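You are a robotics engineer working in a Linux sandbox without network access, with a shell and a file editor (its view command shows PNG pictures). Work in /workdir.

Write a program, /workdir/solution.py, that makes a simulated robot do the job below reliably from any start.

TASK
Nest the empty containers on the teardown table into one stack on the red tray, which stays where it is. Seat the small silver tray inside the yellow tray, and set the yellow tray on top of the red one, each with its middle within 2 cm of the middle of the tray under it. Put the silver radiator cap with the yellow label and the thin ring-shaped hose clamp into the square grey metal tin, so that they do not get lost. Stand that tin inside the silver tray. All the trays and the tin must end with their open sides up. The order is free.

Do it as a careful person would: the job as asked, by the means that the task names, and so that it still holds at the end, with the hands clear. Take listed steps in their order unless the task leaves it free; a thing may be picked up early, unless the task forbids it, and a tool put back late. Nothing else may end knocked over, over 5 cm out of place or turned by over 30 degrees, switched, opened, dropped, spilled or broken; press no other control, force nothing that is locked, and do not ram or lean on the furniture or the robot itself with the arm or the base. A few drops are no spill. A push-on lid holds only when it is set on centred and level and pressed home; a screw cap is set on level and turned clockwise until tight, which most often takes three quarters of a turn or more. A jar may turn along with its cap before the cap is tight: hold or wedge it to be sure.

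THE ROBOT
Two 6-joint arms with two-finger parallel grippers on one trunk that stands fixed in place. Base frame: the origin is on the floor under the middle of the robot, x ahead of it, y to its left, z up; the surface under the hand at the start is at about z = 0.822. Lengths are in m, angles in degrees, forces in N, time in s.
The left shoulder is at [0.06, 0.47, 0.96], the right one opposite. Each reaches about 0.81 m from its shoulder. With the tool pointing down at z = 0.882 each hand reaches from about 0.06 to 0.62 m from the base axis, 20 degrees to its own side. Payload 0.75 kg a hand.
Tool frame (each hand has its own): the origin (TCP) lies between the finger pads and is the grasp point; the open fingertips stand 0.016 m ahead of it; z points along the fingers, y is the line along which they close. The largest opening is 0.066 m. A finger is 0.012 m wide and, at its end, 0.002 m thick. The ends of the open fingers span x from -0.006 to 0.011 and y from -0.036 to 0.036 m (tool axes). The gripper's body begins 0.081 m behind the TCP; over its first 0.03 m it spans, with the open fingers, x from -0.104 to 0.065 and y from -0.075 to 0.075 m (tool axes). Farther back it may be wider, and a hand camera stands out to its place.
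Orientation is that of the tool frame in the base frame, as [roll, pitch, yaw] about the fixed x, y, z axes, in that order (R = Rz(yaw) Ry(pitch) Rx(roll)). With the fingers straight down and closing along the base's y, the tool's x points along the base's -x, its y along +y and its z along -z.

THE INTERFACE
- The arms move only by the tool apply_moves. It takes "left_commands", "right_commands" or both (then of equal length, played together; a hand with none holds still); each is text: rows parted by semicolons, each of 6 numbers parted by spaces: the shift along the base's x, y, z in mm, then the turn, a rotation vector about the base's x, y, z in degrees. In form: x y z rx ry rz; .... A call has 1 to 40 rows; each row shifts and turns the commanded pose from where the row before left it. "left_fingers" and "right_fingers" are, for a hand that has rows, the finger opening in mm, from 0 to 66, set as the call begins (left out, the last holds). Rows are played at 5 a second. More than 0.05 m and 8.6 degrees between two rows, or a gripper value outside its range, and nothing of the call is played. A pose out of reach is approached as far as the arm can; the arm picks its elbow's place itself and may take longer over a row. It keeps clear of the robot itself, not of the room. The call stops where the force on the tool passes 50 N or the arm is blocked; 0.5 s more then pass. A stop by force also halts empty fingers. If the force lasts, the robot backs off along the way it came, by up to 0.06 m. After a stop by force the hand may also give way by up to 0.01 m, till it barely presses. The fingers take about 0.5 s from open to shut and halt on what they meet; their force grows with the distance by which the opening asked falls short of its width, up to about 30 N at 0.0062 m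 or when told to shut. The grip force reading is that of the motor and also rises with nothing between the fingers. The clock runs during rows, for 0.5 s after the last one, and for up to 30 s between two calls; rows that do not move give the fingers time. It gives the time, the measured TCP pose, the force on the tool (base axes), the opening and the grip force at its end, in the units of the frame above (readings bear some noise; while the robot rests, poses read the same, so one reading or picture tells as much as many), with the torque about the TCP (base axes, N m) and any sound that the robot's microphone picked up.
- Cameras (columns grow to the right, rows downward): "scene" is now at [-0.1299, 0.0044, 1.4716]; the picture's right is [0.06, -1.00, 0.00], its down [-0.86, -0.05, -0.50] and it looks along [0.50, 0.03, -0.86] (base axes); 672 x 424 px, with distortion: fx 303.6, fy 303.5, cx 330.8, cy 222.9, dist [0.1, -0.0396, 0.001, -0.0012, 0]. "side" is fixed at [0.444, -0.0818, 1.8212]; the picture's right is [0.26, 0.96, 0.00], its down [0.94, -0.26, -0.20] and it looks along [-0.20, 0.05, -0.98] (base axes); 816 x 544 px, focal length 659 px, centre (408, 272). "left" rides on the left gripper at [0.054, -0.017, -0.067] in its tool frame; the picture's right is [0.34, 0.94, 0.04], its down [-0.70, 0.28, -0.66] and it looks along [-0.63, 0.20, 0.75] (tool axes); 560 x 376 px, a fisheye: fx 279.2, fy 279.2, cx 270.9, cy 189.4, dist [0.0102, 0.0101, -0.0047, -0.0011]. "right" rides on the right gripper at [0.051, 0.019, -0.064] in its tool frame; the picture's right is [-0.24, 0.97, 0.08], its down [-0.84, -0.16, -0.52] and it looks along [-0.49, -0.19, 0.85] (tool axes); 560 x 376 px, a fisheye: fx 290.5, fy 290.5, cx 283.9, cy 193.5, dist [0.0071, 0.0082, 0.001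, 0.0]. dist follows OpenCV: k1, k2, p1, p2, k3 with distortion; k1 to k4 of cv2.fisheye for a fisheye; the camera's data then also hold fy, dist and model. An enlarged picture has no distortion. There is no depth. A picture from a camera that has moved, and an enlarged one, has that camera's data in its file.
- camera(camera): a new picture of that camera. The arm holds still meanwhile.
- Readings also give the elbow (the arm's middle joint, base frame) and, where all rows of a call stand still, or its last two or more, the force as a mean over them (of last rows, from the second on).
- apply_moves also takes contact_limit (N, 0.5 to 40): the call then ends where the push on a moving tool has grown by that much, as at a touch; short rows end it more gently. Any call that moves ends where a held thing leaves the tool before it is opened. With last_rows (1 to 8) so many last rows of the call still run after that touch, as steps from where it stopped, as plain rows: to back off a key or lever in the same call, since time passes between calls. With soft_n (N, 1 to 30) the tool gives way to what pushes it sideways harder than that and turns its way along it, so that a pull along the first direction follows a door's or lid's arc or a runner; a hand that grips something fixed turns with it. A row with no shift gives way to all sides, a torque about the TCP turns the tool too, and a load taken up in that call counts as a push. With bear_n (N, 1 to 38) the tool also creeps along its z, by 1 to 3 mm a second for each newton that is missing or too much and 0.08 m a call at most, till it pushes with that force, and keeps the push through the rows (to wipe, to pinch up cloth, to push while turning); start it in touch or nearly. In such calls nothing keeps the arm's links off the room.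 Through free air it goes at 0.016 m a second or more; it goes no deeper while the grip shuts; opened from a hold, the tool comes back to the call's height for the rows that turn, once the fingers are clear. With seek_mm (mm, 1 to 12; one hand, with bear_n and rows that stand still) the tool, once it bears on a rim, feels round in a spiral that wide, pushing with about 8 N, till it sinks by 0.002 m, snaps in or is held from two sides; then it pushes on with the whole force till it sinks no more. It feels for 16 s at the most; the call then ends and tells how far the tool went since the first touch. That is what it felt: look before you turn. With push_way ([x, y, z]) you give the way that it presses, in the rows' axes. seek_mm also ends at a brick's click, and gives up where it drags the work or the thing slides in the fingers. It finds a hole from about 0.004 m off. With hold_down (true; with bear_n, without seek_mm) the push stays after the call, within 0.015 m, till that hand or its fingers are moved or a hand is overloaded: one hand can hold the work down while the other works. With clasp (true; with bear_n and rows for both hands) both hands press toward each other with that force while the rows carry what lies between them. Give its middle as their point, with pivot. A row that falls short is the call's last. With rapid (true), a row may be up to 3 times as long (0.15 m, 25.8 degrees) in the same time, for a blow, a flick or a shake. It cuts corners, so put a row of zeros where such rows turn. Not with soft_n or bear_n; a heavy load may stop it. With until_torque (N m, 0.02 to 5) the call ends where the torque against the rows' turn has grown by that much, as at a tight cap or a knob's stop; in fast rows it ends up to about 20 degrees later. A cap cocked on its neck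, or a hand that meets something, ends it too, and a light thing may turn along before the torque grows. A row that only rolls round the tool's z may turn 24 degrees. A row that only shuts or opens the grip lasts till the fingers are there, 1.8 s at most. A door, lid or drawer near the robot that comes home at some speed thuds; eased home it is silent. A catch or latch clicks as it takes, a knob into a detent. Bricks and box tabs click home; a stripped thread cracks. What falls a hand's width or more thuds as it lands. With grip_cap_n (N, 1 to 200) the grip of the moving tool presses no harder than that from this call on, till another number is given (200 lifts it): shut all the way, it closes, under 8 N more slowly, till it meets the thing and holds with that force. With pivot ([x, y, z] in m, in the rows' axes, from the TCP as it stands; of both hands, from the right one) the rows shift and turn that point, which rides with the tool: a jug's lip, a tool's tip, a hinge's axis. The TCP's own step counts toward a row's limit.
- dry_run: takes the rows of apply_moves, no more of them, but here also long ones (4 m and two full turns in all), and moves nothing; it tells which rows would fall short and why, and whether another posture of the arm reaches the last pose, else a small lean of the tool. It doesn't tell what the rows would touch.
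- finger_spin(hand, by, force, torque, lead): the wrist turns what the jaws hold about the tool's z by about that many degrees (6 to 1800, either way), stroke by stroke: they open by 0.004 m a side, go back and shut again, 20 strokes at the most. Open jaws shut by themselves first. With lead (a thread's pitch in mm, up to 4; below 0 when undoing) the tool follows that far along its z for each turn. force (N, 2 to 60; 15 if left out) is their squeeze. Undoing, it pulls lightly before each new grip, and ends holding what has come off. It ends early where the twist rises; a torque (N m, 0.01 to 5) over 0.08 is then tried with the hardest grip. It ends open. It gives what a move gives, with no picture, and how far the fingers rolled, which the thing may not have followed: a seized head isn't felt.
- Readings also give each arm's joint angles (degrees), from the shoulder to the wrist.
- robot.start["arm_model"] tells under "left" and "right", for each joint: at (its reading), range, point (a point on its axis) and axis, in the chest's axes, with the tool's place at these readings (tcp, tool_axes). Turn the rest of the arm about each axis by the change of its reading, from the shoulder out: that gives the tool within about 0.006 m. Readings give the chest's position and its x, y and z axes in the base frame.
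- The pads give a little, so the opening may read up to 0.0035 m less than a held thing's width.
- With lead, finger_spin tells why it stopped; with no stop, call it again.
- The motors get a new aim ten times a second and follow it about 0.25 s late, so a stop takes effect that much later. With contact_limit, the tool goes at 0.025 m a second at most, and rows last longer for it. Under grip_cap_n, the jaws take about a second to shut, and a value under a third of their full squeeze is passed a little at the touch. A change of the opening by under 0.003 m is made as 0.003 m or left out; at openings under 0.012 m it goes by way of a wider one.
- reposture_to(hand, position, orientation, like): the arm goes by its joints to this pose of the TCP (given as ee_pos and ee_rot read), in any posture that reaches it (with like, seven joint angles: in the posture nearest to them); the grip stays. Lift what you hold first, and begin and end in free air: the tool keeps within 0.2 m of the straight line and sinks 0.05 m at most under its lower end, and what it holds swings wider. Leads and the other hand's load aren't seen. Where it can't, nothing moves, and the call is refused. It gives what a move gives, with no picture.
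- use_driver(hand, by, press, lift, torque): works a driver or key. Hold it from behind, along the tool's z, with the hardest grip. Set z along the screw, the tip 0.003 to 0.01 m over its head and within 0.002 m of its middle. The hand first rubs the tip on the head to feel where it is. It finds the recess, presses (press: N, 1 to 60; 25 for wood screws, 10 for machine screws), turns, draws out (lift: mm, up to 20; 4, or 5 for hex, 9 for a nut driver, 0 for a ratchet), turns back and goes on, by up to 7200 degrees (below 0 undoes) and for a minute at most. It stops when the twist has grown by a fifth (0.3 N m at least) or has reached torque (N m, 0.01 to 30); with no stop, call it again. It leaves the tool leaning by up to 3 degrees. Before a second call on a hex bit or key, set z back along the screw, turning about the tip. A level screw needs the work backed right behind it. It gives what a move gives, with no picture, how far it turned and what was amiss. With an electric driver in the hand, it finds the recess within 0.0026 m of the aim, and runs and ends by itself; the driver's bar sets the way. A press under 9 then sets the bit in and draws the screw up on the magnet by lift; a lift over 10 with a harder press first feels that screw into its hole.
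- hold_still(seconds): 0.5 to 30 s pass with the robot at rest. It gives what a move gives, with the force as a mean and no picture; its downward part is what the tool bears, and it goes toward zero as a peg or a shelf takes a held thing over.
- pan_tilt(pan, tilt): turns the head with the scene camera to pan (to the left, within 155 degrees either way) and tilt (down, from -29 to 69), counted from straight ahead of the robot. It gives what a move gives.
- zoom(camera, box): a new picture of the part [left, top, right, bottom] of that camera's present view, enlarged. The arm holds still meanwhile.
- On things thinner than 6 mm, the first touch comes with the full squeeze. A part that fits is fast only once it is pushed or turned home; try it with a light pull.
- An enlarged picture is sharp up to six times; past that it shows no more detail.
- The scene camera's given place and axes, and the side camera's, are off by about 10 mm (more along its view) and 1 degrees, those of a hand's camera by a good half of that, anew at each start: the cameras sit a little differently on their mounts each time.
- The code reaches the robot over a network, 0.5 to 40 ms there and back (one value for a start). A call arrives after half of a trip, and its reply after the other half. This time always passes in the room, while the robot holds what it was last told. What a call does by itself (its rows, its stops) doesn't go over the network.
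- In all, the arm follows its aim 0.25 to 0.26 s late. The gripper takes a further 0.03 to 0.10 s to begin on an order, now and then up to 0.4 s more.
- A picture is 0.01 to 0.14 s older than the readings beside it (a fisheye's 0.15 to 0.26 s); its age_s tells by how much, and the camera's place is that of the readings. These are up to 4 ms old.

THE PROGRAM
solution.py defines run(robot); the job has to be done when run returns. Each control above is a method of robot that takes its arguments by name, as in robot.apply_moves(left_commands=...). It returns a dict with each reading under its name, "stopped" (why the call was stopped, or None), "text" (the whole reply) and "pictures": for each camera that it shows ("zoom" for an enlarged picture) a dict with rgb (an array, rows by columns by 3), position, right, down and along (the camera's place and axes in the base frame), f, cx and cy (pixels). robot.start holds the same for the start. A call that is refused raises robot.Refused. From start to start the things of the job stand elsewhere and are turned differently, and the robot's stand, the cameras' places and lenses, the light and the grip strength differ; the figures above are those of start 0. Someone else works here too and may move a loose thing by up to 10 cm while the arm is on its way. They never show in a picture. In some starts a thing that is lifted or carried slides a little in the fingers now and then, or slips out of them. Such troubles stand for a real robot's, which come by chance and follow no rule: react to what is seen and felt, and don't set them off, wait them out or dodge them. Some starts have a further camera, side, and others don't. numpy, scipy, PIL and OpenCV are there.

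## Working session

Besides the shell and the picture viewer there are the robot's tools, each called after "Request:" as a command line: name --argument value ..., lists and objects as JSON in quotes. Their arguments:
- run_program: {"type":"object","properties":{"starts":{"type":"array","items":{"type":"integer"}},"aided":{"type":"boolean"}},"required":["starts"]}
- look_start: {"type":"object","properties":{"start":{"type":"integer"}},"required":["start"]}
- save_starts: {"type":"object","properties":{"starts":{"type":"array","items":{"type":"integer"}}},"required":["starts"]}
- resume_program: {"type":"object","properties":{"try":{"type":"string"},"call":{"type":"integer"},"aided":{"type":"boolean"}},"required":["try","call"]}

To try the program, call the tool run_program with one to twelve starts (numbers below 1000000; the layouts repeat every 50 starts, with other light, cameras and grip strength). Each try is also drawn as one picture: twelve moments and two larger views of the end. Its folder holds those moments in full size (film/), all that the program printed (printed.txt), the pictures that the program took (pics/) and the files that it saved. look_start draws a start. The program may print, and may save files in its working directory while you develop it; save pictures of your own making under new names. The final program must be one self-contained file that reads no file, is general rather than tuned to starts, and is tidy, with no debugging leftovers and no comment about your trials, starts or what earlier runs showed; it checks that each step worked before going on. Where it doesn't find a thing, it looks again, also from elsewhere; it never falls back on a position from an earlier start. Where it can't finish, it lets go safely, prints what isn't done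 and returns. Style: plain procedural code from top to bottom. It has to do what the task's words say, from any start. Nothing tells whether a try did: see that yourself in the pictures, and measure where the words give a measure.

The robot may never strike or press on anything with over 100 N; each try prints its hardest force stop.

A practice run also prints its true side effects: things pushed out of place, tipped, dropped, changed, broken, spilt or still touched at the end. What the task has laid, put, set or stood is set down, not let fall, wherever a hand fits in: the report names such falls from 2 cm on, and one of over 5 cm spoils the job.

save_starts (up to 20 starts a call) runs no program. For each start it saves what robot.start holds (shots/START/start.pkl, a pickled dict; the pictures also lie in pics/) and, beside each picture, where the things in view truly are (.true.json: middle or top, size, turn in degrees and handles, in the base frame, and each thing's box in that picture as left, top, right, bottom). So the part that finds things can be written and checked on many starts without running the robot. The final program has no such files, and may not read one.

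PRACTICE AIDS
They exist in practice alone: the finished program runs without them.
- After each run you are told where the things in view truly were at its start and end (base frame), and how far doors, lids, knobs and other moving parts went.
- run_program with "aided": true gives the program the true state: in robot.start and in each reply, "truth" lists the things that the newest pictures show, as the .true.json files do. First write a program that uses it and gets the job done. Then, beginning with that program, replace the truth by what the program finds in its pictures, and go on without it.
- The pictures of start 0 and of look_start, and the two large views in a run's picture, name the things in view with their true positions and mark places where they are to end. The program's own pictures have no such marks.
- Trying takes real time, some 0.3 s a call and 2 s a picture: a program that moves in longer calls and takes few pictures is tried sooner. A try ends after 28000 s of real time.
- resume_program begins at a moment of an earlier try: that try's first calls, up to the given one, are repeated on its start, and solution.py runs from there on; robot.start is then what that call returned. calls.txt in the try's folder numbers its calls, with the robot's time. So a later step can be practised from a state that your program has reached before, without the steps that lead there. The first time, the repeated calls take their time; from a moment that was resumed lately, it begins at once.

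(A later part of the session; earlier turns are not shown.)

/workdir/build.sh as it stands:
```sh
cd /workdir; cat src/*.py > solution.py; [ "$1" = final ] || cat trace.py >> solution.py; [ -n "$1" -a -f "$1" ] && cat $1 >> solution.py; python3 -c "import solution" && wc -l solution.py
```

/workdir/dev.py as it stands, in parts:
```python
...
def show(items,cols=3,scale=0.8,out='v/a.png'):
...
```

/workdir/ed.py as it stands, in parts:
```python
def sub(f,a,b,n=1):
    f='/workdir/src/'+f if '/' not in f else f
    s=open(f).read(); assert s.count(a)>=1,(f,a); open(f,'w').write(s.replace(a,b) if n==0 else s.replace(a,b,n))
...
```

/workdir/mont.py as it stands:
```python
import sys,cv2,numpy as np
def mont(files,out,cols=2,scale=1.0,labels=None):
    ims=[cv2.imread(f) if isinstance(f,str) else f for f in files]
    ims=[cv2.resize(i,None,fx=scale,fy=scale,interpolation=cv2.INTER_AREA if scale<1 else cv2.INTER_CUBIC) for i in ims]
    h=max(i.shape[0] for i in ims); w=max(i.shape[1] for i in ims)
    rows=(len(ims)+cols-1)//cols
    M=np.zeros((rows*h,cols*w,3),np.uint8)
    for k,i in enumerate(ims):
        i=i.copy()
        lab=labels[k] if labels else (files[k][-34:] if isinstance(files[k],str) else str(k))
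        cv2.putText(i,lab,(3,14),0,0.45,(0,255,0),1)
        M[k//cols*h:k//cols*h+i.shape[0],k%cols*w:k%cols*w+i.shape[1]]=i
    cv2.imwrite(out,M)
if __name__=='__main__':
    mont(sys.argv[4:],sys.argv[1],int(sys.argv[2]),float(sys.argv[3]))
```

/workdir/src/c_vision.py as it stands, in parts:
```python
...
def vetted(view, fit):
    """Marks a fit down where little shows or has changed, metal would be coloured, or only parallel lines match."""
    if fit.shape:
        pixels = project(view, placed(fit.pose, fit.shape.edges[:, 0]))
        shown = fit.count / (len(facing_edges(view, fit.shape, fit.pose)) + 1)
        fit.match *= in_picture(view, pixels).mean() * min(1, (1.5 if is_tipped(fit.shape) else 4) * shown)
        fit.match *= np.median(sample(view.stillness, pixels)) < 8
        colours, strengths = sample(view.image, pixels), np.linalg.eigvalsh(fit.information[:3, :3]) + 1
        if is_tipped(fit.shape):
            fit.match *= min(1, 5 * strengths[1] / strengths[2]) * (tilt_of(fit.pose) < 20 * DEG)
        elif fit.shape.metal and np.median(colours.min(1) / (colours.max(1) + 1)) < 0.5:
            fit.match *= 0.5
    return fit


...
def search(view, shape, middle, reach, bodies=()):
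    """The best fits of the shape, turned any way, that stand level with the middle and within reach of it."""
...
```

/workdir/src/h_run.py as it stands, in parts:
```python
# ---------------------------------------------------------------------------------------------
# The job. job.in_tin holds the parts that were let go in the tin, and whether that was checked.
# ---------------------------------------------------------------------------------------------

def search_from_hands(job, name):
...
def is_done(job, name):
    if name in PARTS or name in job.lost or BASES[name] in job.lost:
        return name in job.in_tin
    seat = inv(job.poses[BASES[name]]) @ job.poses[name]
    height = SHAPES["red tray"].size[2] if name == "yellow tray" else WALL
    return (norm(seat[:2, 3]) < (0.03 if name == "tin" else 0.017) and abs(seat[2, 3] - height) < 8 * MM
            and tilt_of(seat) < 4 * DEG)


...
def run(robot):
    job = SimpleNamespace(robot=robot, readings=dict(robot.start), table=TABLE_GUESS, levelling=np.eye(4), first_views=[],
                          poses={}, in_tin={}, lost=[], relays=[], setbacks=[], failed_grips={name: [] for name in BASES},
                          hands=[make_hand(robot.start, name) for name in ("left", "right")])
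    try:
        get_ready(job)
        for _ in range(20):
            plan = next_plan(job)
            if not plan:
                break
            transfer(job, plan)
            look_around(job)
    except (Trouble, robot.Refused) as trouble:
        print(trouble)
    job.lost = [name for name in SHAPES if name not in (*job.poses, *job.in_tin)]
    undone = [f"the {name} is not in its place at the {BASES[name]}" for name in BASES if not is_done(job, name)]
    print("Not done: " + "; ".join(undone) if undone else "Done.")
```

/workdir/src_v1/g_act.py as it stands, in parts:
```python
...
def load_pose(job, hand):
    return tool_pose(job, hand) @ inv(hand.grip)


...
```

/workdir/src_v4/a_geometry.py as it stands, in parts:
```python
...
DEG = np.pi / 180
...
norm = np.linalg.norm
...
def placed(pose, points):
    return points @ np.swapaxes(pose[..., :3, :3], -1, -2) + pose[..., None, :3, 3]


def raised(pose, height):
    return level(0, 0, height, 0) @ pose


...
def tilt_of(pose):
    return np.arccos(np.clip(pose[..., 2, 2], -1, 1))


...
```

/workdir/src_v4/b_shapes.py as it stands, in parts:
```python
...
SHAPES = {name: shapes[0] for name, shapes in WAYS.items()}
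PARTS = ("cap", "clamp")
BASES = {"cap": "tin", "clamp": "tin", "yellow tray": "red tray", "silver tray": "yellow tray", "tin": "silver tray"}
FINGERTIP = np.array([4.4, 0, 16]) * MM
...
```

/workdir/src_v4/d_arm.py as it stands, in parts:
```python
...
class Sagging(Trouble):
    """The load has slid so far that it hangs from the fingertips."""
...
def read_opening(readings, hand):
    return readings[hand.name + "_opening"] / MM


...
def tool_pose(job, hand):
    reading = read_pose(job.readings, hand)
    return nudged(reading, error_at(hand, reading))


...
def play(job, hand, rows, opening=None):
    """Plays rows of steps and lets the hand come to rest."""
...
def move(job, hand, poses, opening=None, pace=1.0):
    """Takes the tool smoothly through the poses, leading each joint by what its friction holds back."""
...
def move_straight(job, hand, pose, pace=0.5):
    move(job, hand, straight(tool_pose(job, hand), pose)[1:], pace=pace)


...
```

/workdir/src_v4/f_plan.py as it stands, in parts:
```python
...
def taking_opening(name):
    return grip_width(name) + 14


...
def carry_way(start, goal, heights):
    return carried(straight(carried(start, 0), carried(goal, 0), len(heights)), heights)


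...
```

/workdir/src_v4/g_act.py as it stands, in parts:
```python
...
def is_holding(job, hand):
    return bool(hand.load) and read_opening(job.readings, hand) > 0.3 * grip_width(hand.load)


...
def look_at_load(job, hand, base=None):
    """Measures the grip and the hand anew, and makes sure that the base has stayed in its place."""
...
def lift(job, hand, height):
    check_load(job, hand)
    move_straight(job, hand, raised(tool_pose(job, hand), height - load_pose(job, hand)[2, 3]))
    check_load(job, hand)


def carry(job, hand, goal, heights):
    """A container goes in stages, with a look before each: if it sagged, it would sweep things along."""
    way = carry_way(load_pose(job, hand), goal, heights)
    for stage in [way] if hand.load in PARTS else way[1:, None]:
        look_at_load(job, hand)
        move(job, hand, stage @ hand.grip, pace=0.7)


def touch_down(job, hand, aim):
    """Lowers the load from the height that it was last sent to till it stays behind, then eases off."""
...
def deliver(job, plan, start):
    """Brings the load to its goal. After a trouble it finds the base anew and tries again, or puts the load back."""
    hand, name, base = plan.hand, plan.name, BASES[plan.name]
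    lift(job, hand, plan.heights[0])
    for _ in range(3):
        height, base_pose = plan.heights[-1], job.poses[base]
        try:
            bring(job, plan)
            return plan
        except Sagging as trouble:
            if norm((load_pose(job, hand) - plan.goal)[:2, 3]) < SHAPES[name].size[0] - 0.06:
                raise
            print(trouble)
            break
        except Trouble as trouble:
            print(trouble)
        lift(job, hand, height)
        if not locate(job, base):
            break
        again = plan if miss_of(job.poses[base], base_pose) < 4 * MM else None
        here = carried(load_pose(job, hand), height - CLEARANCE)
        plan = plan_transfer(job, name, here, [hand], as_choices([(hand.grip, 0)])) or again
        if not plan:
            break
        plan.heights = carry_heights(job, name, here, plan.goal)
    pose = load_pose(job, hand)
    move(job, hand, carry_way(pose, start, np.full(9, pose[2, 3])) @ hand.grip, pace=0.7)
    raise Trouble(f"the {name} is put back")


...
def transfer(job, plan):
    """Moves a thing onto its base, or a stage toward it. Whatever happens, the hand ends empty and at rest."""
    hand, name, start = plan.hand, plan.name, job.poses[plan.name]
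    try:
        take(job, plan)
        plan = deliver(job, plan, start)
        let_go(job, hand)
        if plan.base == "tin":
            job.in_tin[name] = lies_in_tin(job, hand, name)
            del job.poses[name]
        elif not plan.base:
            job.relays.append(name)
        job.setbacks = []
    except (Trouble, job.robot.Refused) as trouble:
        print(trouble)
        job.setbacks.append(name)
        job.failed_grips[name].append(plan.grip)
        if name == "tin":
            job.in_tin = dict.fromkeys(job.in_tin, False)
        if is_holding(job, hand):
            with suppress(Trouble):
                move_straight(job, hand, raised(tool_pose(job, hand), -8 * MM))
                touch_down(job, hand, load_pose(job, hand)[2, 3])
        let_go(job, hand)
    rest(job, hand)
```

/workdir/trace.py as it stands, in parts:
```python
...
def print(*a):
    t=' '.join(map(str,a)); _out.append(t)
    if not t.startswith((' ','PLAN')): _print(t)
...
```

```bash
cd /workdir && python3 - <<'E'
from ed import *
sub('c_vision.py',"(1.5 if is_tipped","(1.3 if is_tipped")
sub('g_act.py','''def carry(job, hand, goal, heights):''','''def check_hold(job, hand, start):
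    """Lowers a lifted load again if it has slid so far that it would not last the way."""
    look_at_load(job, hand)
    shape = SHAPES[hand.load]
    if placed(hand.grip, FINGERTIP[None])[0, 2] > (shape.tips + 2 * shape.size[2]) / 3:
        lift(job, hand, start[2, 3] + 0.012)
        raise Sagging(f"the {hand.load} has slid to the fingertips")


def carry(job, hand, goal, heights):''')
sub('g_act.py','''    """A container goes in stages, with a look before each: if it sagged, it would sweep things along."""
    way = carry_way(load_pose(job, hand), goal, heights)
    for stage in [way] if hand.load in PARTS else way[1:, None]:
        look_at_load(job, hand)
        move(job, hand, stage @ hand.grip, pace=0.7)
''','''    """A container goes in stages, with looks between them: if it sagged, it would sweep things along."""
    way = carry_way(load_pose(job, hand), goal, heights)
    for number, stage in enumerate([way] if hand.load in PARTS else way[1:, None]):
        if number:
            look_at_load(job, hand)
        move(job, hand, stage @ hand.grip, pace=0.7)
''')
sub('g_act.py','''    lift(job, hand, plan.heights[0])
''','''    lift(job, hand, plan.heights[0])
    check_hold(job, hand, start)
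''')
sub('g_act.py','''        job.setbacks = []
''','''        job.setbacks = []
        job.fallen.discard(name)
''')
sub('g_act.py','''                touch_down(job, hand, load_pose(job, hand)[2, 3])
        let_go''','''                touch_down(job, hand, load_pose(job, hand)[2, 3])
        if hand.load and not is_holding(job, hand):
            job.fallen.add(name)
        let_go''')
sub('h_run.py',"# The job. job.in_tin holds the parts that were let go in the tin, and whether that was checked.\n","# The job. job.in_tin holds the parts that were let go in the tin, and whether that was checked.\n# A container in job.fallen has slipped from the fingers: wherever it lies, it is set down anew.\n")
sub('h_run.py',"            and tilt_of(seat) < 4 * DEG)","            and tilt_of(seat) < 4 * DEG and name not in job.fallen)")
sub('h_run.py','''poses={}, in_tin={}, lost=[], relays=[], setbacks=[], failed_grips={name: [] for name in BASES},
''','''poses={}, in_tin={}, lost=[], fallen=set(), relays=[], setbacks=[],
                          failed_grips={name: [] for name in BASES},
''')
sub('/workdir/t20.py','lost=[],','lost=[], fallen=set(),')
E
cat inj_sag.py; sh build.sh
```

```text
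# practice test of the recovery: the first grip on each container is made at the very rim
_lift=lift; _look_at_load=look_at_load; _seen={}; _skip=[0]
def lift(job,hand,height):
    name=hand.load
    if name not in PARTS and name not in _seen:
        _seen[name]=1; rng=np.random.default_rng(int(abs(job.robot.start['left_ee_pos'][0])*1e4)+len(_seen))
        play(job,hand,[],taking_opening(name))
        lean=np.pi-tilt_of(hand.grip); top=load_pose(job,hand)[2,3]+SHAPES[name].size[2]
        for _ in range(2):
            tip=placed(tool_pose(job,hand),FINGERTIP[None])[0,2]-0.005*np.sin(lean)
            move_straight(job,hand,raised(tool_pose(job,hand),top-0.0022-tip))
        play(job,hand,[],0); print('TEST shallow',name,read_opening(job.readings,hand)); _skip[0]=rng.integers(0,5); height+=0.02
    _lift(job,hand,height)
def look_at_load(job,hand,base=None):
    if _skip[0]>0 and not base and is_holding(job,hand): _skip[0]-=1; return
    _skip[0]=0
    _look_at_load(job,hand,base)
1461 solution.py
```

```bash
cd /workdir && cat > inj_hold.py <<'E'

# practice test of the recovery: the tin is first gripped at its very rim; silver tray and tin are once let fall over their goals
_lift=lift; _carry=carry; _seen={}
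def lift(job,hand,height):
    name=hand.load
    if name=='tin' and name not in _seen:
        _seen[name]=1
        play(job,hand,[],taking_opening(name))
        top=load_pose(job,hand)[2,3]+SHAPES[name].size[2]
        for _ in range(2):
            tip=placed(tool_pose(job,hand),FINGERTIP[None])[0,2]
            move_straight(job,hand,raised(tool_pose(job,hand),top-0.005-tip))
        play(job,hand,[],0); print('TEST shallow',name,read_opening(job.readings,hand))
    _lift(job,hand,height)
def carry(job,hand,goal,heights):
    _carry(job,hand,goal,heights)
    if hand.load in('tin','silver tray') and hand.load+'d' not in _seen and goal[2,3]>job.table+0.02:
        _seen[hand.load+'d']=1; print('TEST drop',hand.load); play(job,hand,[],15); play(job,hand,[],0)
E
sh build.sh inj_hold.py
```

```text
1479 solution.py
```

Request:
run_program --starts '[101,103,106,107,110,118]' --aided true

```text
start 101: the program ran to its end; ended at 738 s after 346 calls; force stops 0; side effects: screw tin was dropped, not set down; screw tin was let fall 6 cm into its place; picture: runs/020_start101/film.png
truly, at the start (base frame, m): bolt tray middle [0.351, 0.022, 0.826], turned -89.0 degrees; sorting tray middle [0.496, 0.112, 0.832], turned -86.0 degrees; parts tray middle [0.496, -0.113, 0.832], turned 91.0 degrees; radiator cap middle [0.322, -0.26, 0.825], turned -102.0 degrees; screw tin middle [0.532, -0.303, 0.847], turned 158.0 degrees; hose clamp middle [0.349, -0.103, 0.818], turned 24.0 degrees
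truly, at the end (base frame, m): bolt tray middle [0.499, -0.114, 0.87], turned -100.0 degrees; sorting tray middle [0.498, -0.112, 0.872], turned -99.0 degrees; parts tray middle [0.496, -0.113, 0.832], turned 91.0 degrees; radiator cap middle [0.498, -0.113, 0.877], turned -56.0 degrees; screw tin middle [0.498, -0.114, 0.895], turned 170.0 degrees; hose clamp middle [0.513, -0.125, 0.893], turned 50.0 degrees; camshaft middle [0.32, -0.808, 0.837], turned -92.0 degrees; wiring harness middle [0.369, -0.846, 0.85], turned -92.0 degrees; valve spring middle [0.58, 0.419, 0.838], turned -125.0 degrees; rocker arm middle [0.607, 0.496, 0.823], turned -117.0 degrees
TEST drop silver tray
the silver tray is not between the fingers
the silver tray is not between the fingers
TEST shallow tin 3.5
the tin has slid to the fingertips
TEST drop tin
the tin is not between the fingers
the tin is not between the fingers
no plan for clamp
no plan for clamp
Not done: the clamp is not in its place at the tin
calls 346 pictures 201 cpu 342

start 103: the program ran to its end; ended at 876 s after 425 calls; force stops 0; side effects: screw tin was dropped, not set down; screw tin was let fall 5 cm into its place; picture: runs/020_start103/film.png
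truly, at the start (base frame, m): bolt tray middle [0.344, 0.199, 0.835], turned -92.0 degrees; sorting tray middle [0.482, 0.217, 0.841], turned -92.0 degrees; parts tray middle [0.465, -0.1, 0.841], turned -119.0 degrees; radiator cap middle [0.336, -0.343, 0.833], turned -172.0 degrees; screw tin middle [0.473, -0.337, 0.856], turned -77.0 degrees; hose clamp middle [0.328, -0.077, 0.827], turned 168.0 degrees; fitted oil filter middle [0.627, -0.228, 0.911], turned -132.0 degrees; oil filter housing middle [0.627, -0.228, 0.844], turned -132.0 degrees
truly, at the end (base frame, m): bolt tray middle [0.466, -0.102, 0.879], turned -109.0 degrees; sorting tray middle [0.466, -0.101, 0.881], turned -108.0 degrees; parts tray middle [0.465, -0.1, 0.841], turned -119.0 degrees; radiator cap middle [0.469, -0.093, 0.885], turned 126.0 degrees; screw tin middle [0.466, -0.104, 0.904], turned -109.0 degrees; hose clamp middle [0.458, -0.092, 0.902], turned 105.0 degrees; camshaft middle [0.303, -0.76, 0.845], turned -91.0 degrees; wiring harness middle [0.353, -0.798, 0.858], turned -91.0 degrees; valve spring middle [0.575, 0.466, 0.847], turned -172.0 degrees; rocker arm middle [0.578, 0.547, 0.831], turned -116.0 degrees; timing cover middle [0.513, -0.773, 0.866], turned -111.0 degrees; wiring harness middle [0.604, -0.544, 0.848], turned -72.0 degrees; relay middle [0.631, 0.448, 0.839], turned 163.0 degrees
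TEST drop silver tray
the silver tray is not between the fingers
the silver tray is not between the fingers
TEST shallow tin 2.9
the tin has slid to the fingertips
the cap is not where it was
no plan for cap
TEST drop tin
the tin is not between the fingers
the tin is not between the fingers
no plan for cap
no plan for cap
Not done: the cap is not in its place at the tin
calls 425 pictures 256 cpu 472

start 106: the program ran to its end; ended at 793 s after 374 calls; force stops 0; side effects: screw tin was let fall 4 cm into its place; picture: runs/020_start106/film.png
truly, at the start (base frame, m): bolt tray middle [0.333, 0.047, 0.834], turned -92.0 degrees; sorting tray middle [0.466, 0.174, 0.84], turned -85.0 degrees; parts tray middle [0.523, -0.086, 0.84], turned 75.0 degrees; radiator cap middle [0.321, -0.304, 0.832], turned -101.0 degrees; screw tin middle [0.448, -0.391, 0.855], turned 65.0 degrees; hose clamp middle [0.347, -0.091, 0.826], turned -70.0 degrees; fitted oil filter middle [0.648, -0.202, 0.91], turned -112.0 degrees
truly, at the end (base frame, m): bolt tray middle [0.52, -0.082, 0.878], turned -116.0 degrees; sorting tray middle [0.519, -0.082, 0.88], turned -115.0 degrees; parts tray middle [0.523, -0.086, 0.84], turned 75.0 degrees; radiator cap middle [0.521, -0.083, 0.884], turned -75.0 degrees; screw tin middle [0.517, -0.082, 0.903], turned 64.0 degrees; hose clamp middle [0.52, -0.097, 0.901], turned -76.0 degrees; camshaft middle [0.267, -0.765, 0.844], turned -95.0 degrees; wiring harness middle [0.314, -0.806, 0.857], turned -95.0 degrees; timing cover middle [0.475, -0.792, 0.865], turned -115.0 degrees; wiring harness middle [0.573, -0.578, 0.847], turned -84.0 degrees; valve spring middle [0.612, 0.429, 0.846], turned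 155.0 degrees
the clamp is not where it was
TEST drop silver tray
the silver tray is not between the fingers
the silver tray is not between the fingers
TEST shallow tin 3.2
the tin has slid to the fingertips
TEST drop tin
the tin is not between the fingers
the tin is not between the fingers
Done.
calls 374 pictures 221 cpu 394

start 107: the program ran to its end; ended at 1226 s after 498 calls; force stops 0; side effects: screw tin was let fall 5 cm into its place; picture: runs/020_start107/film.png
truly, at the start (base frame, m): bolt tray middle [0.375, 0.127, 0.839], turned -86.0 degrees; sorting tray middle [0.516, 0.235, 0.845], turned -88.0 degrees; parts tray middle [0.541, -0.054, 0.845], turned 106.0 degrees; radiator cap middle [0.423, -0.293, 0.838], turned -94.0 degrees; screw tin middle [0.54, -0.225, 0.86], turned -170.0 degrees; hose clamp middle [0.373, -0.105, 0.831], turned 88.0 degrees
truly, at the end (base frame, m): bolt tray middle [0.543, -0.056, 0.883], turned -85.0 degrees; sorting tray middle [0.542, -0.056, 0.885], turned -85.0 degrees; parts tray middle [0.541, -0.055, 0.845], turned 106.0 degrees; radiator cap middle [0.554, -0.058, 0.89], turned -93.0 degrees; screw tin middle [0.542, -0.059, 0.908], turned -175.0 degrees; hose clamp middle [0.551, -0.068, 0.907], turned 52.0 degrees; camshaft middle [0.394, -0.735, 0.85], turned -88.0 degrees; wiring harness middle [0.446, -0.77, 0.863], turned -88.0 degrees; valve spring middle [0.577, 0.514, 0.851], turned -130.0 degrees; maxi fuse middle [0.58, 0.44, 0.83], turned -121.0 degrees; rocker arm middle [0.594, 0.585, 0.836], turned -113.0 degrees; relay middle [0.639, 0.496, 0.844], turned 163.0 degrees
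the silver tray is not where it was
TEST drop silver tray
the silver tray is not between the fingers
the silver tray is not between the fingers
the silver tray is not where it was
the silver tray is not where it was
the tin is not where it was
TEST shallow tin 3.0999999999999996
the tin has slid to the fingertips
the tin is not where it was
TEST drop tin
the tin is not between the fingers
the tin is not between the fingers
Done.
calls 498 pictures 308 cpu 889

start 110: the program ran to its end; ended at 340 s after 155 calls; force stops 0; side effects: bolt tray was dropped, not set down; picture: runs/020_start110/film.png
truly, at the start (base frame, m): bolt tray middle [0.378, 0.083, 0.839], turned -83.0 degrees; sorting tray middle [0.538, 0.126, 0.845], turned -96.0 degrees; parts tray middle [0.516, -0.089, 0.845], turned 87.0 degrees; radiator cap middle [0.307, -0.376, 0.838], turned 101.0 degrees; screw tin middle [0.433, -0.359, 0.86], turned -145.0 degrees; hose clamp middle [0.4, -0.281, 0.831], turned 172.0 degrees; fitted oil filter middle [0.683, -0.333, 0.916], turned -141.0 degrees; oil filter housing middle [0.683, -0.333, 0.848], turned -141.0 degrees; coolant tank cap middle [0.77, -0.137, 0.947], turned -105.0 degrees; wiring harness middle [0.6, -0.679, 0.853], turned -84.0 degrees
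truly, at the end (base frame, m): bolt tray middle [0.499, -0.075, 0.883], turned -84.0 degrees; sorting tray middle [0.512, -0.085, 0.885], turned -84.0 degrees; parts tray middle [0.515, -0.089, 0.845], turned 87.0 degrees; radiator cap middle [0.429, -0.364, 0.842], turned 81.0 degrees; screw tin middle [0.429, -0.362, 0.86], turned -143.0 degrees; hose clamp middle [0.429, -0.357, 0.859], turned 149.0 degrees; camshaft middle [0.274, -0.839, 0.849], turned -96.0 degrees; wiring harness middle [0.321, -0.881, 0.863], turned -96.0 degrees; wiring harness middle [0.6, -0.679, 0.853], turned -84.0 degrees; valve spring middle [0.608, 0.333, 0.851], turned -139.0 degrees; timing cover middle [0.482, -0.87, 0.871], turned -116.0 degrees
TEST drop silver tray
the silver tray is not between the fingers
the silver tray is not between the fingers
no plan for silver tray
no plan for tin
Not done: the silver tray is not in its place at the yellow tray; the tin is not in its place at the silver tray
calls 155 pictures 87 cpu 110

start 118: the program ran to its end; ended at 782 s after 375 calls; force stops 0; side effects: screw tin was dropped, not set down; screw tin was let fall 6 cm into its place; picture: runs/020_start118/film.png
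truly, at the start (base frame, m): bolt tray middle [0.326, 0.179, 0.844], turned -90.0 degrees; sorting tray middle [0.468, 0.232, 0.85], turned -86.0 degrees; parts tray middle [0.442, -0.04, 0.85], turned -79.0 degrees; radiator cap middle [0.326, -0.198, 0.842], turned -81.0 degrees; screw tin middle [0.514, -0.242, 0.865], turned 8.0 degrees; hose clamp middle [0.312, 0.018, 0.836], turned -179.0 degrees; fitted oil filter middle [0.652, -0.168, 0.92], turned -82.0 degrees
truly, at the end (base frame, m): bolt tray middle [0.443, -0.046, 0.888], turned -90.0 degrees; sorting tray middle [0.442, -0.043, 0.89], turned -90.0 degrees; parts tray middle [0.442, -0.04, 0.85], turned -79.0 degrees; radiator cap middle [0.447, -0.045, 0.894], turned -61.0 degrees; screw tin middle [0.443, -0.049, 0.913], turned 0.0 degrees; hose clamp middle [0.439, -0.054, 0.911], turned 149.0 degrees; camshaft middle [0.342, -0.745, 0.854], turned -88.0 degrees; wiring harness middle [0.394, -0.78, 0.867], turned -88.0 degrees; valve spring middle [0.537, 0.45, 0.856], turned -153.0 degrees; rocker arm middle [0.547, 0.569, 0.84], turned -111.0 degrees; wiring harness middle [0.591, -0.493, 0.857], turned -31.0 degrees; relay middle [0.594, 0.479, 0.848], turned 137.0 degrees; timing cover middle [0.552, -0.748, 0.875], turned -108.0 degrees; flange bolt middle [0.613, 0.554, 0.836], turned -54.0 degrees; flange bolt middle [0.602, 0.61, 0.836], turned -174.0 degrees
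the cap is not where it was
stopped in row 10 (left hand): the held thing left the tool; the commanded pose is now the measured one
stopped in row 9 (left hand): the held thing left the tool; the commanded pose is now the measured one
TEST drop silver tray
the silver tray is not between the fingers
the silver tray is not between the fingers
TEST shallow tin 3.2
TEST drop tin
the tin is not between the fingers
the tin is not between the fingers
Done.
calls 375 pictures 211 cpu 298
```

```bash
cd /workdir && for r in 101 103 106 110; do echo == $r; grep -E "^[^ ]|touch|fit .* m0\.[5-9].* w[0-9]" runs/020_start$r/trace.txt | grep -vE "fit (yellow|red)" | sed 's/ from guess.*//; s/moved.*above/above/; s/  */ /g; s/grip.*goal/goal/' | sed -n '/TEST drop silver/,$p' | cut -c1-110 | grep -vE "fit silver" | head -36; done; grep "fit silver" runs/020_start110/trace.txt | tail -4 | cut -c1-100
```

```text
== 101
TEST drop silver tray
the silver tray is not between the fingers
the silver tray is not between the fingers
 #151 fit tin m0.65 w0 [ 542.1 -294.4 819.4] yaw 66.4 tilt 0.4
PLAN silver tray right -> yellow tray lean 0 cost 1.0 carry 114-114 goal [ 510.1 -103.0 865.0] yaw 81 0s
 #188 touch from #185 above aim -1.8
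 #195 fit tin m0.65 w0 [ 542.1 -294.5 819.3] yaw 66.4 tilt 0.4
PLAN tin right -> silver tray lean 7 cost 0.1 carry 114-114 goal [ 510.1 -104.1 869.0] yaw 80 0s
TEST shallow tin 3.5
the tin has slid to the fingertips
 #221 touch from #216 above aim -8.5
 #225 fit tin m0.66 w0 [ 544.1 -295.7 819.2] yaw 66.3 tilt 0.5
 #229 fit tin m0.66 w0 [ 544.2 -295.8 819.1] yaw 66.3 tilt 0.5
 #239 fit clamp m0.65 w0 [ 537.4 -291.5 855.7] yaw 20.6 tilt 5.5
PLAN tin right -> silver tray lean 14 cost 0.2 carry 114-114 goal [ 510.1 -104.1 869.0] yaw 80 0s
TEST drop tin
the tin is not between the fingers
the tin is not between the fingers
 #283 fit tin m0.62 w0 [ 508.3 -103.6 869.7] yaw 79.4 tilt 0.5
 #287 fit tin m0.63 w0 [ 509.7 -103.9 868.4] yaw 79.4 tilt 0.3
 #297 fit clamp m0.82 w0 [ 521.7 -119.2 894.9] yaw -173.0 tilt 4.9
no plan for clamp
PLAN tin right -> silver tray lean 21 cost 1.3 carry 114-114 goal [ 510.4 -104.2 869.0] yaw 80 0s
 #335 touch from #332 above aim -0.8
 #342 fit tin m0.68 w0 [ 509.5 -103.7 867.5] yaw 80.4 tilt 1.0
 #346 fit clamp m0.80 w0 [ 538.1 -121.1 880.0] yaw -173.0 tilt 5.7
no plan for clamp
Not done: the clamp is not in its place at the tin
calls 346 pictures 201 cpu 342
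== 103
TEST drop silver tray
the silver tray is not between the fingers
the silver tray is not between the fingers
 #198 fit tin m0.64 w0 [ 477.3 -325.3 818.8] yaw 12.6 tilt 1.6
PLAN silver tray right -> yellow tray lean 0 cost 0.7 carry 114-114 goal [465.6 -89.2 864.4] yaw 72 0s
 #235 touch from #232 above aim 0.1
 #242 fit tin m0.64 w0 [ 477.3 -325.3 818.8] yaw 12.6 tilt 1.6
PLAN tin right -> silver tray lean 7 cost 0.1 carry 32-114 goal [465.0 -89.8 868.4] yaw -19 0s
TEST shallow tin 2.9
the tin has slid to the fingertips
 #267 touch from #263 above aim -5.2
 #271 fit tin m0.64 w0 [ 478.4 -325.3 818.8] yaw 12.7 tilt 1.7
 #275 fit tin m0.64 w0 [ 478.2 -325.3 818.8] yaw 12.7 tilt 1.6
 #284 fit clamp m0.69 w0 [ 461.8 -316.6 853.3] yaw -88.3 tilt 3.9
 #291 fit cap m0.55 w1 [ 543.9 -159.7 855.1] yaw 104.4 tilt 3.8
PLAN cap right -> None lean 42 cost 14.4 carry 114-114 goal [ 449.6 -446.6 818.6] yaw 79 3s
the cap is not where it was
 #301 fit tin m0.64 w0 [ 478.4 -325.3 818.8] yaw 12.7 tilt 1.7
 #305 fit tin m0.64 w0 [ 478.2 -325.3 818.8] yaw 12.7 tilt 1.6
 #309 fit cap m0.59 w1 [ 549.2 -155.8 854.9] yaw 104.8 tilt 5.1
 #316 fit cap m0.50 w1 [ 542.6 -158.5 855.7] yaw 95.5 tilt 0.7
 #317 fit cap m0.50 w1 [ 592.5 -168.1 814.4] yaw 45.2 tilt 5.3
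no plan for cap
PLAN tin right -> silver tray lean 7 cost 0.1 carry 32-114 goal [465.0 -89.8 868.4] yaw -19 0s
TEST drop tin
the tin is not between the fingers
the tin is not between the fingers
 #357 fit tin m0.61 w0 [460.4 -89.6 872.1] yaw -17.3 tilt 1.3
 #361 fit tin m0.67 w0 [461.1 -89.7 871.4] yaw 72.7 tilt 1.4
 #369 fit clamp m0.52 w0 [463.3 -80.0 890.6] yaw -52.3 tilt 0.9
 #374 fit cap m0.54 w1 [ 549.2 -155.9 854.8] yaw 104.7 tilt 5.1
no plan for cap
PLAN tin right -> silver tray lean 7 cost 0.0 carry 114-114 goal [465.1 -89.7 868.4] yaw 71 0s
 #414 touch from #411 above aim -0.1
 #421 fit tin m0.66 w0 [463.3 -91.2 871.6] yaw 71.4 tilt 1.3
 #425 fit cap m0.51 w1 [ 549.8 -155.7 854.6] yaw 104.8 tilt 6.6
== 106
TEST drop silver tray
the silver tray is not between the fingers
the silver tray is not between the fingers
 #172 fit tin m0.69 w0 [ 449.3 -383.0 823.1] yaw 64.9 tilt 0.0
PLAN silver tray right -> yellow tray lean 7 cost 0.4 carry 112-112 goal [525.8 -77.6 866.7] yaw 65 0s
 #208 touch from #206 above aim 1.5
 #215 fit tin m0.69 w0 [ 449.3 -383.0 823.1] yaw 64.9 tilt 0.0
PLAN tin right -> silver tray lean 21 cost 0.4 carry 32-112 goal [525.3 -76.9 870.7] yaw 65 0s
TEST shallow tin 3.2
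the tin has slid to the fingertips
 #241 touch from #236 above aim -10.5
 #245 fit tin m0.69 w0 [ 451.3 -381.6 822.7] yaw 64.3 tilt 0.0
 #249 fit tin m0.69 w0 [ 451.1 -381.4 823.0] yaw 64.2 tilt 0.0
 #259 fit clamp m0.69 w0 [ 447.7 -377.1 855.6] yaw -167.9 tilt 5.2
PLAN tin right -> silver tray lean 21 cost 0.5 carry 32-112 goal [525.3 -76.9 870.7] yaw 65 0s
TEST drop tin
the tin is not between the fingers
the tin is not between the fingers
 #312 fit tin m0.58 w0 [526.7 -77.2 867.7] yaw 62.9 tilt 0.5
 #316 fit tin m0.64 w0 [529.8 -77.6 865.0] yaw 62.6 tilt 0.5
 #326 fit clamp m0.68 w0 [526.2 -87.5 898.1] yaw 66.9 tilt 4.7
PLAN tin right -> silver tray lean 21 cost 0.8 carry 112-112 goal [525.7 -77.1 870.7] yaw 65 0s
 #364 touch from #362 above aim 1.2
 #371 fit tin m0.63 w0 [527.1 -77.3 866.7] yaw 64.1 tilt 0.3
Done.
calls 374 pictures 221 cpu 394
== 110
TEST drop silver tray
the silver tray is not between the fingers
the silver tray is not between the fingers
 #148 fit tin m0.71 w0 [ 410.9 -369.6 838.4] yaw 36.9 tilt 0.2
no plan for silver tray
no plan for tin
Not done: the silver tray is not in its place at the yellow tray; the tin is not in its place at the silver tr
calls 155 pictures 87 cpu 110
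  #63 fit silver tray m0.67 w0 [362.3  76.4 838.4] yaw 97.1 tilt 0.3 from guess [-0.1  0.1  0.0  0.2
  #110 fit silver tray m0.67 w0 [362.3  76.4 838.4] yaw 97.1 tilt 0.3 from guess [-0.1  0.1  0.0  0.
  #149 fit silver tray m0.27 w0 [511.0 -73.2 963.5] yaw 88.7 tilt 10.1 from guess [11.2 24.4  3.3 -7
  #153 fit silver tray m0.70 w0 [551.8 -39.4 831.4] yaw 5.7 tilt 1.8 from guess [-4.8 -1.0 -5.4  0.2
```

```bash
cd /workdir && grep -B4 "is not where" runs/020_start107/trace.txt | sed 's/ err .*//; s/  */ /g' | cut -c1-110
```

```text
 #131 sight red tr m0.80 n39 ok [ 0.1 0.4 -0.4 0.0 0.1 -0.1]
 #131 sight tin m0.44 n50 NO [0.0 0.0 0.0 0.0 0.0 0.0]
 #131 sight yellow m0.63 n39 ok [-0.4 0.0 0.8 0.0 0.0 -0.1]
 #131 sight silver m0.34 n86 NO [0.0 0.0 0.0 0.0 0.0 0.0]
the silver tray is not where it was
--
 #203 sight silver m0.45 n75 ok [-0.6 0.0 -0.2 0.0 -0.1 0.1]
 #204 move right [ 2.2 2.0 -26.6] miss [-0.2 -0.5 0.1 0.0 -0.1 0.1] strain 0.00
 #205 sight yellow m0.62 n26 ok [ 1.5 -1.0 -2.8 0.1 -1.5 -0.2]
 #205 sight silver m0.37 n40 NO [0.0 0.0 0.0 0.0 0.0 0.0]
the silver tray is not where it was
--
 #225 sight silver m0.46 n70 ok [-0.5 0.1 -0.3 0.0 -0.1 0.0]
 #226 move right [ 0.8 2.2 -26.9] miss [-1.2 0.3 -0.2 -0.1 -0.1 0.1] strain 0.00
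 #227 sight yellow m0.66 n26 ok [ 1.2 -1.0 -2.7 0.2 -1.2 -0.2]
 #227 sight silver m0.38 n41 NO [0.0 0.0 0.0 0.0 0.0 0.0]
the silver tray is not where it was
--
 #285 sight tin m0.44 n70 ok [ 0.1 -0.3 -0.9 0.1 -0.1 -0.1]
 #286 move right [ 1.3 0.4 -33.4] miss [-0.2 -1.0 -0.0 -0.3 -0.1 -0.1] strain 0.00
 #287 sight yellow m0.69 n13 ok [ 0.1 1.8 1.0 -0.1 0.5 -0.0]
 #287 sight tin m0.40 n69 NO [0.0 0.0 0.0 0.0 0.0 0.0]
the tin is not where it was
--
 #376 sight tin m0.42 n70 ok [ 0.2 -1.7 -1.3 -0.0 -0.3 -0.8]
 #377 move right [ 0.3 1.8 -33.4] miss [-0.5 -1.8 0.2 -0.1 -0.2 -0.2] strain 0.00
 #378 sight yellow m0.72 n13 ok [ 0.2 2.6 1.5 -0.1 0.8 -0.2]
 #378 sight tin m0.39 n69 NO [0.0 0.0 0.0 0.0 0.0 0.0]
the tin is not where it was
```

```bash
cd /workdir && cat > t32.py <<'E'
import glob,re,numpy as np
for f in sorted(glob.glob('runs/01[1-9]*/trace.txt')+glob.glob('runs/02*/trace.txt')):
    ls=open(f).read().split('\n'); out=[]; plan=''
    for i,l in enumerate(ls):
        if l.startswith('PLAN'): plan=l[5:8]
        m=re.match(r'the (\w+).* is not where',l)
        if m:
            s=re.search(r'm(\d\.\d+) n(\d+)',ls[i-1]); P=lambda L: next((np.array(x[1].split(),float) for l in L if (x:=re.search(r'fit %s.* m0\.[5-9]\d w\d \[(.*?)\]'%m[1],l))),np.zeros(3))
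            out.append('%s/%s %s n%s moved %.0f'%(plan,m[1][:3],s and s[1],s and s[2],np.linalg.norm((P(ls[i:])-P(ls[i::-1]))[:2])))
    if out: print(f[5:-10].replace('start',''),'; '.join(out))
E
python3 t32.py; OMP_NUM_THREADS=1 python3 -c "
from dev import *
show([('020_start107',[131,205,287]),('020_start110',[153]),('020_start103',[309])],3,0.85)"
```

```text
011_3 cap/cap 0.02 n74 moved 90
011_7 yel/red 0.08 n10 moved 212
012_21 cla/cla 0.01 n68 moved 80
012_22 cap/cap 0.14 n58 moved 584
013_26 yel/yel 0.32 n33 moved 44
016_12 cap/cap 0.01 n74 moved 63
017_63 cla/cla 0.08 n66 moved 30
017_65 cap/cap 0.03 n74 moved 82
017_69 cap/cap 0.04 n74 moved 74
018_57 sil/sil 0.00 n7 moved 0
018_59 cap/cap 0.03 n74 moved 74
018_66 cap/cap 0.02 n72 moved 83
018_70 cap/tin 0.20 n62 moved 80
018_74 cla/cla 0.06 n68 moved 83
018_79 cap/cap 0.02 n72 moved 63
019_105 cap/cap 0.10 n62 moved 92
019_107 tin/tin 0.39 n69 moved 0
019_109 cap/cap 0.07 n71 moved 56
019_114 cap/tin 0.12 n53 moved 98
019_57 sil/sil 0.00 n7 moved 0
020_103 cap/cap 0.13 n65 moved 7
020_106 cla/cla 0.06 n65 moved 81
020_107 sil/sil 0.34 n86 moved 0; sil/sil 0.37 n40 moved 0; sil/sil 0.38 n41 moved 0; tin/tin 0.40 n69 moved 0; tin/tin 0.39 n69 moved 1
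020_118 cap/cap 0.05 n74 moved 74
```

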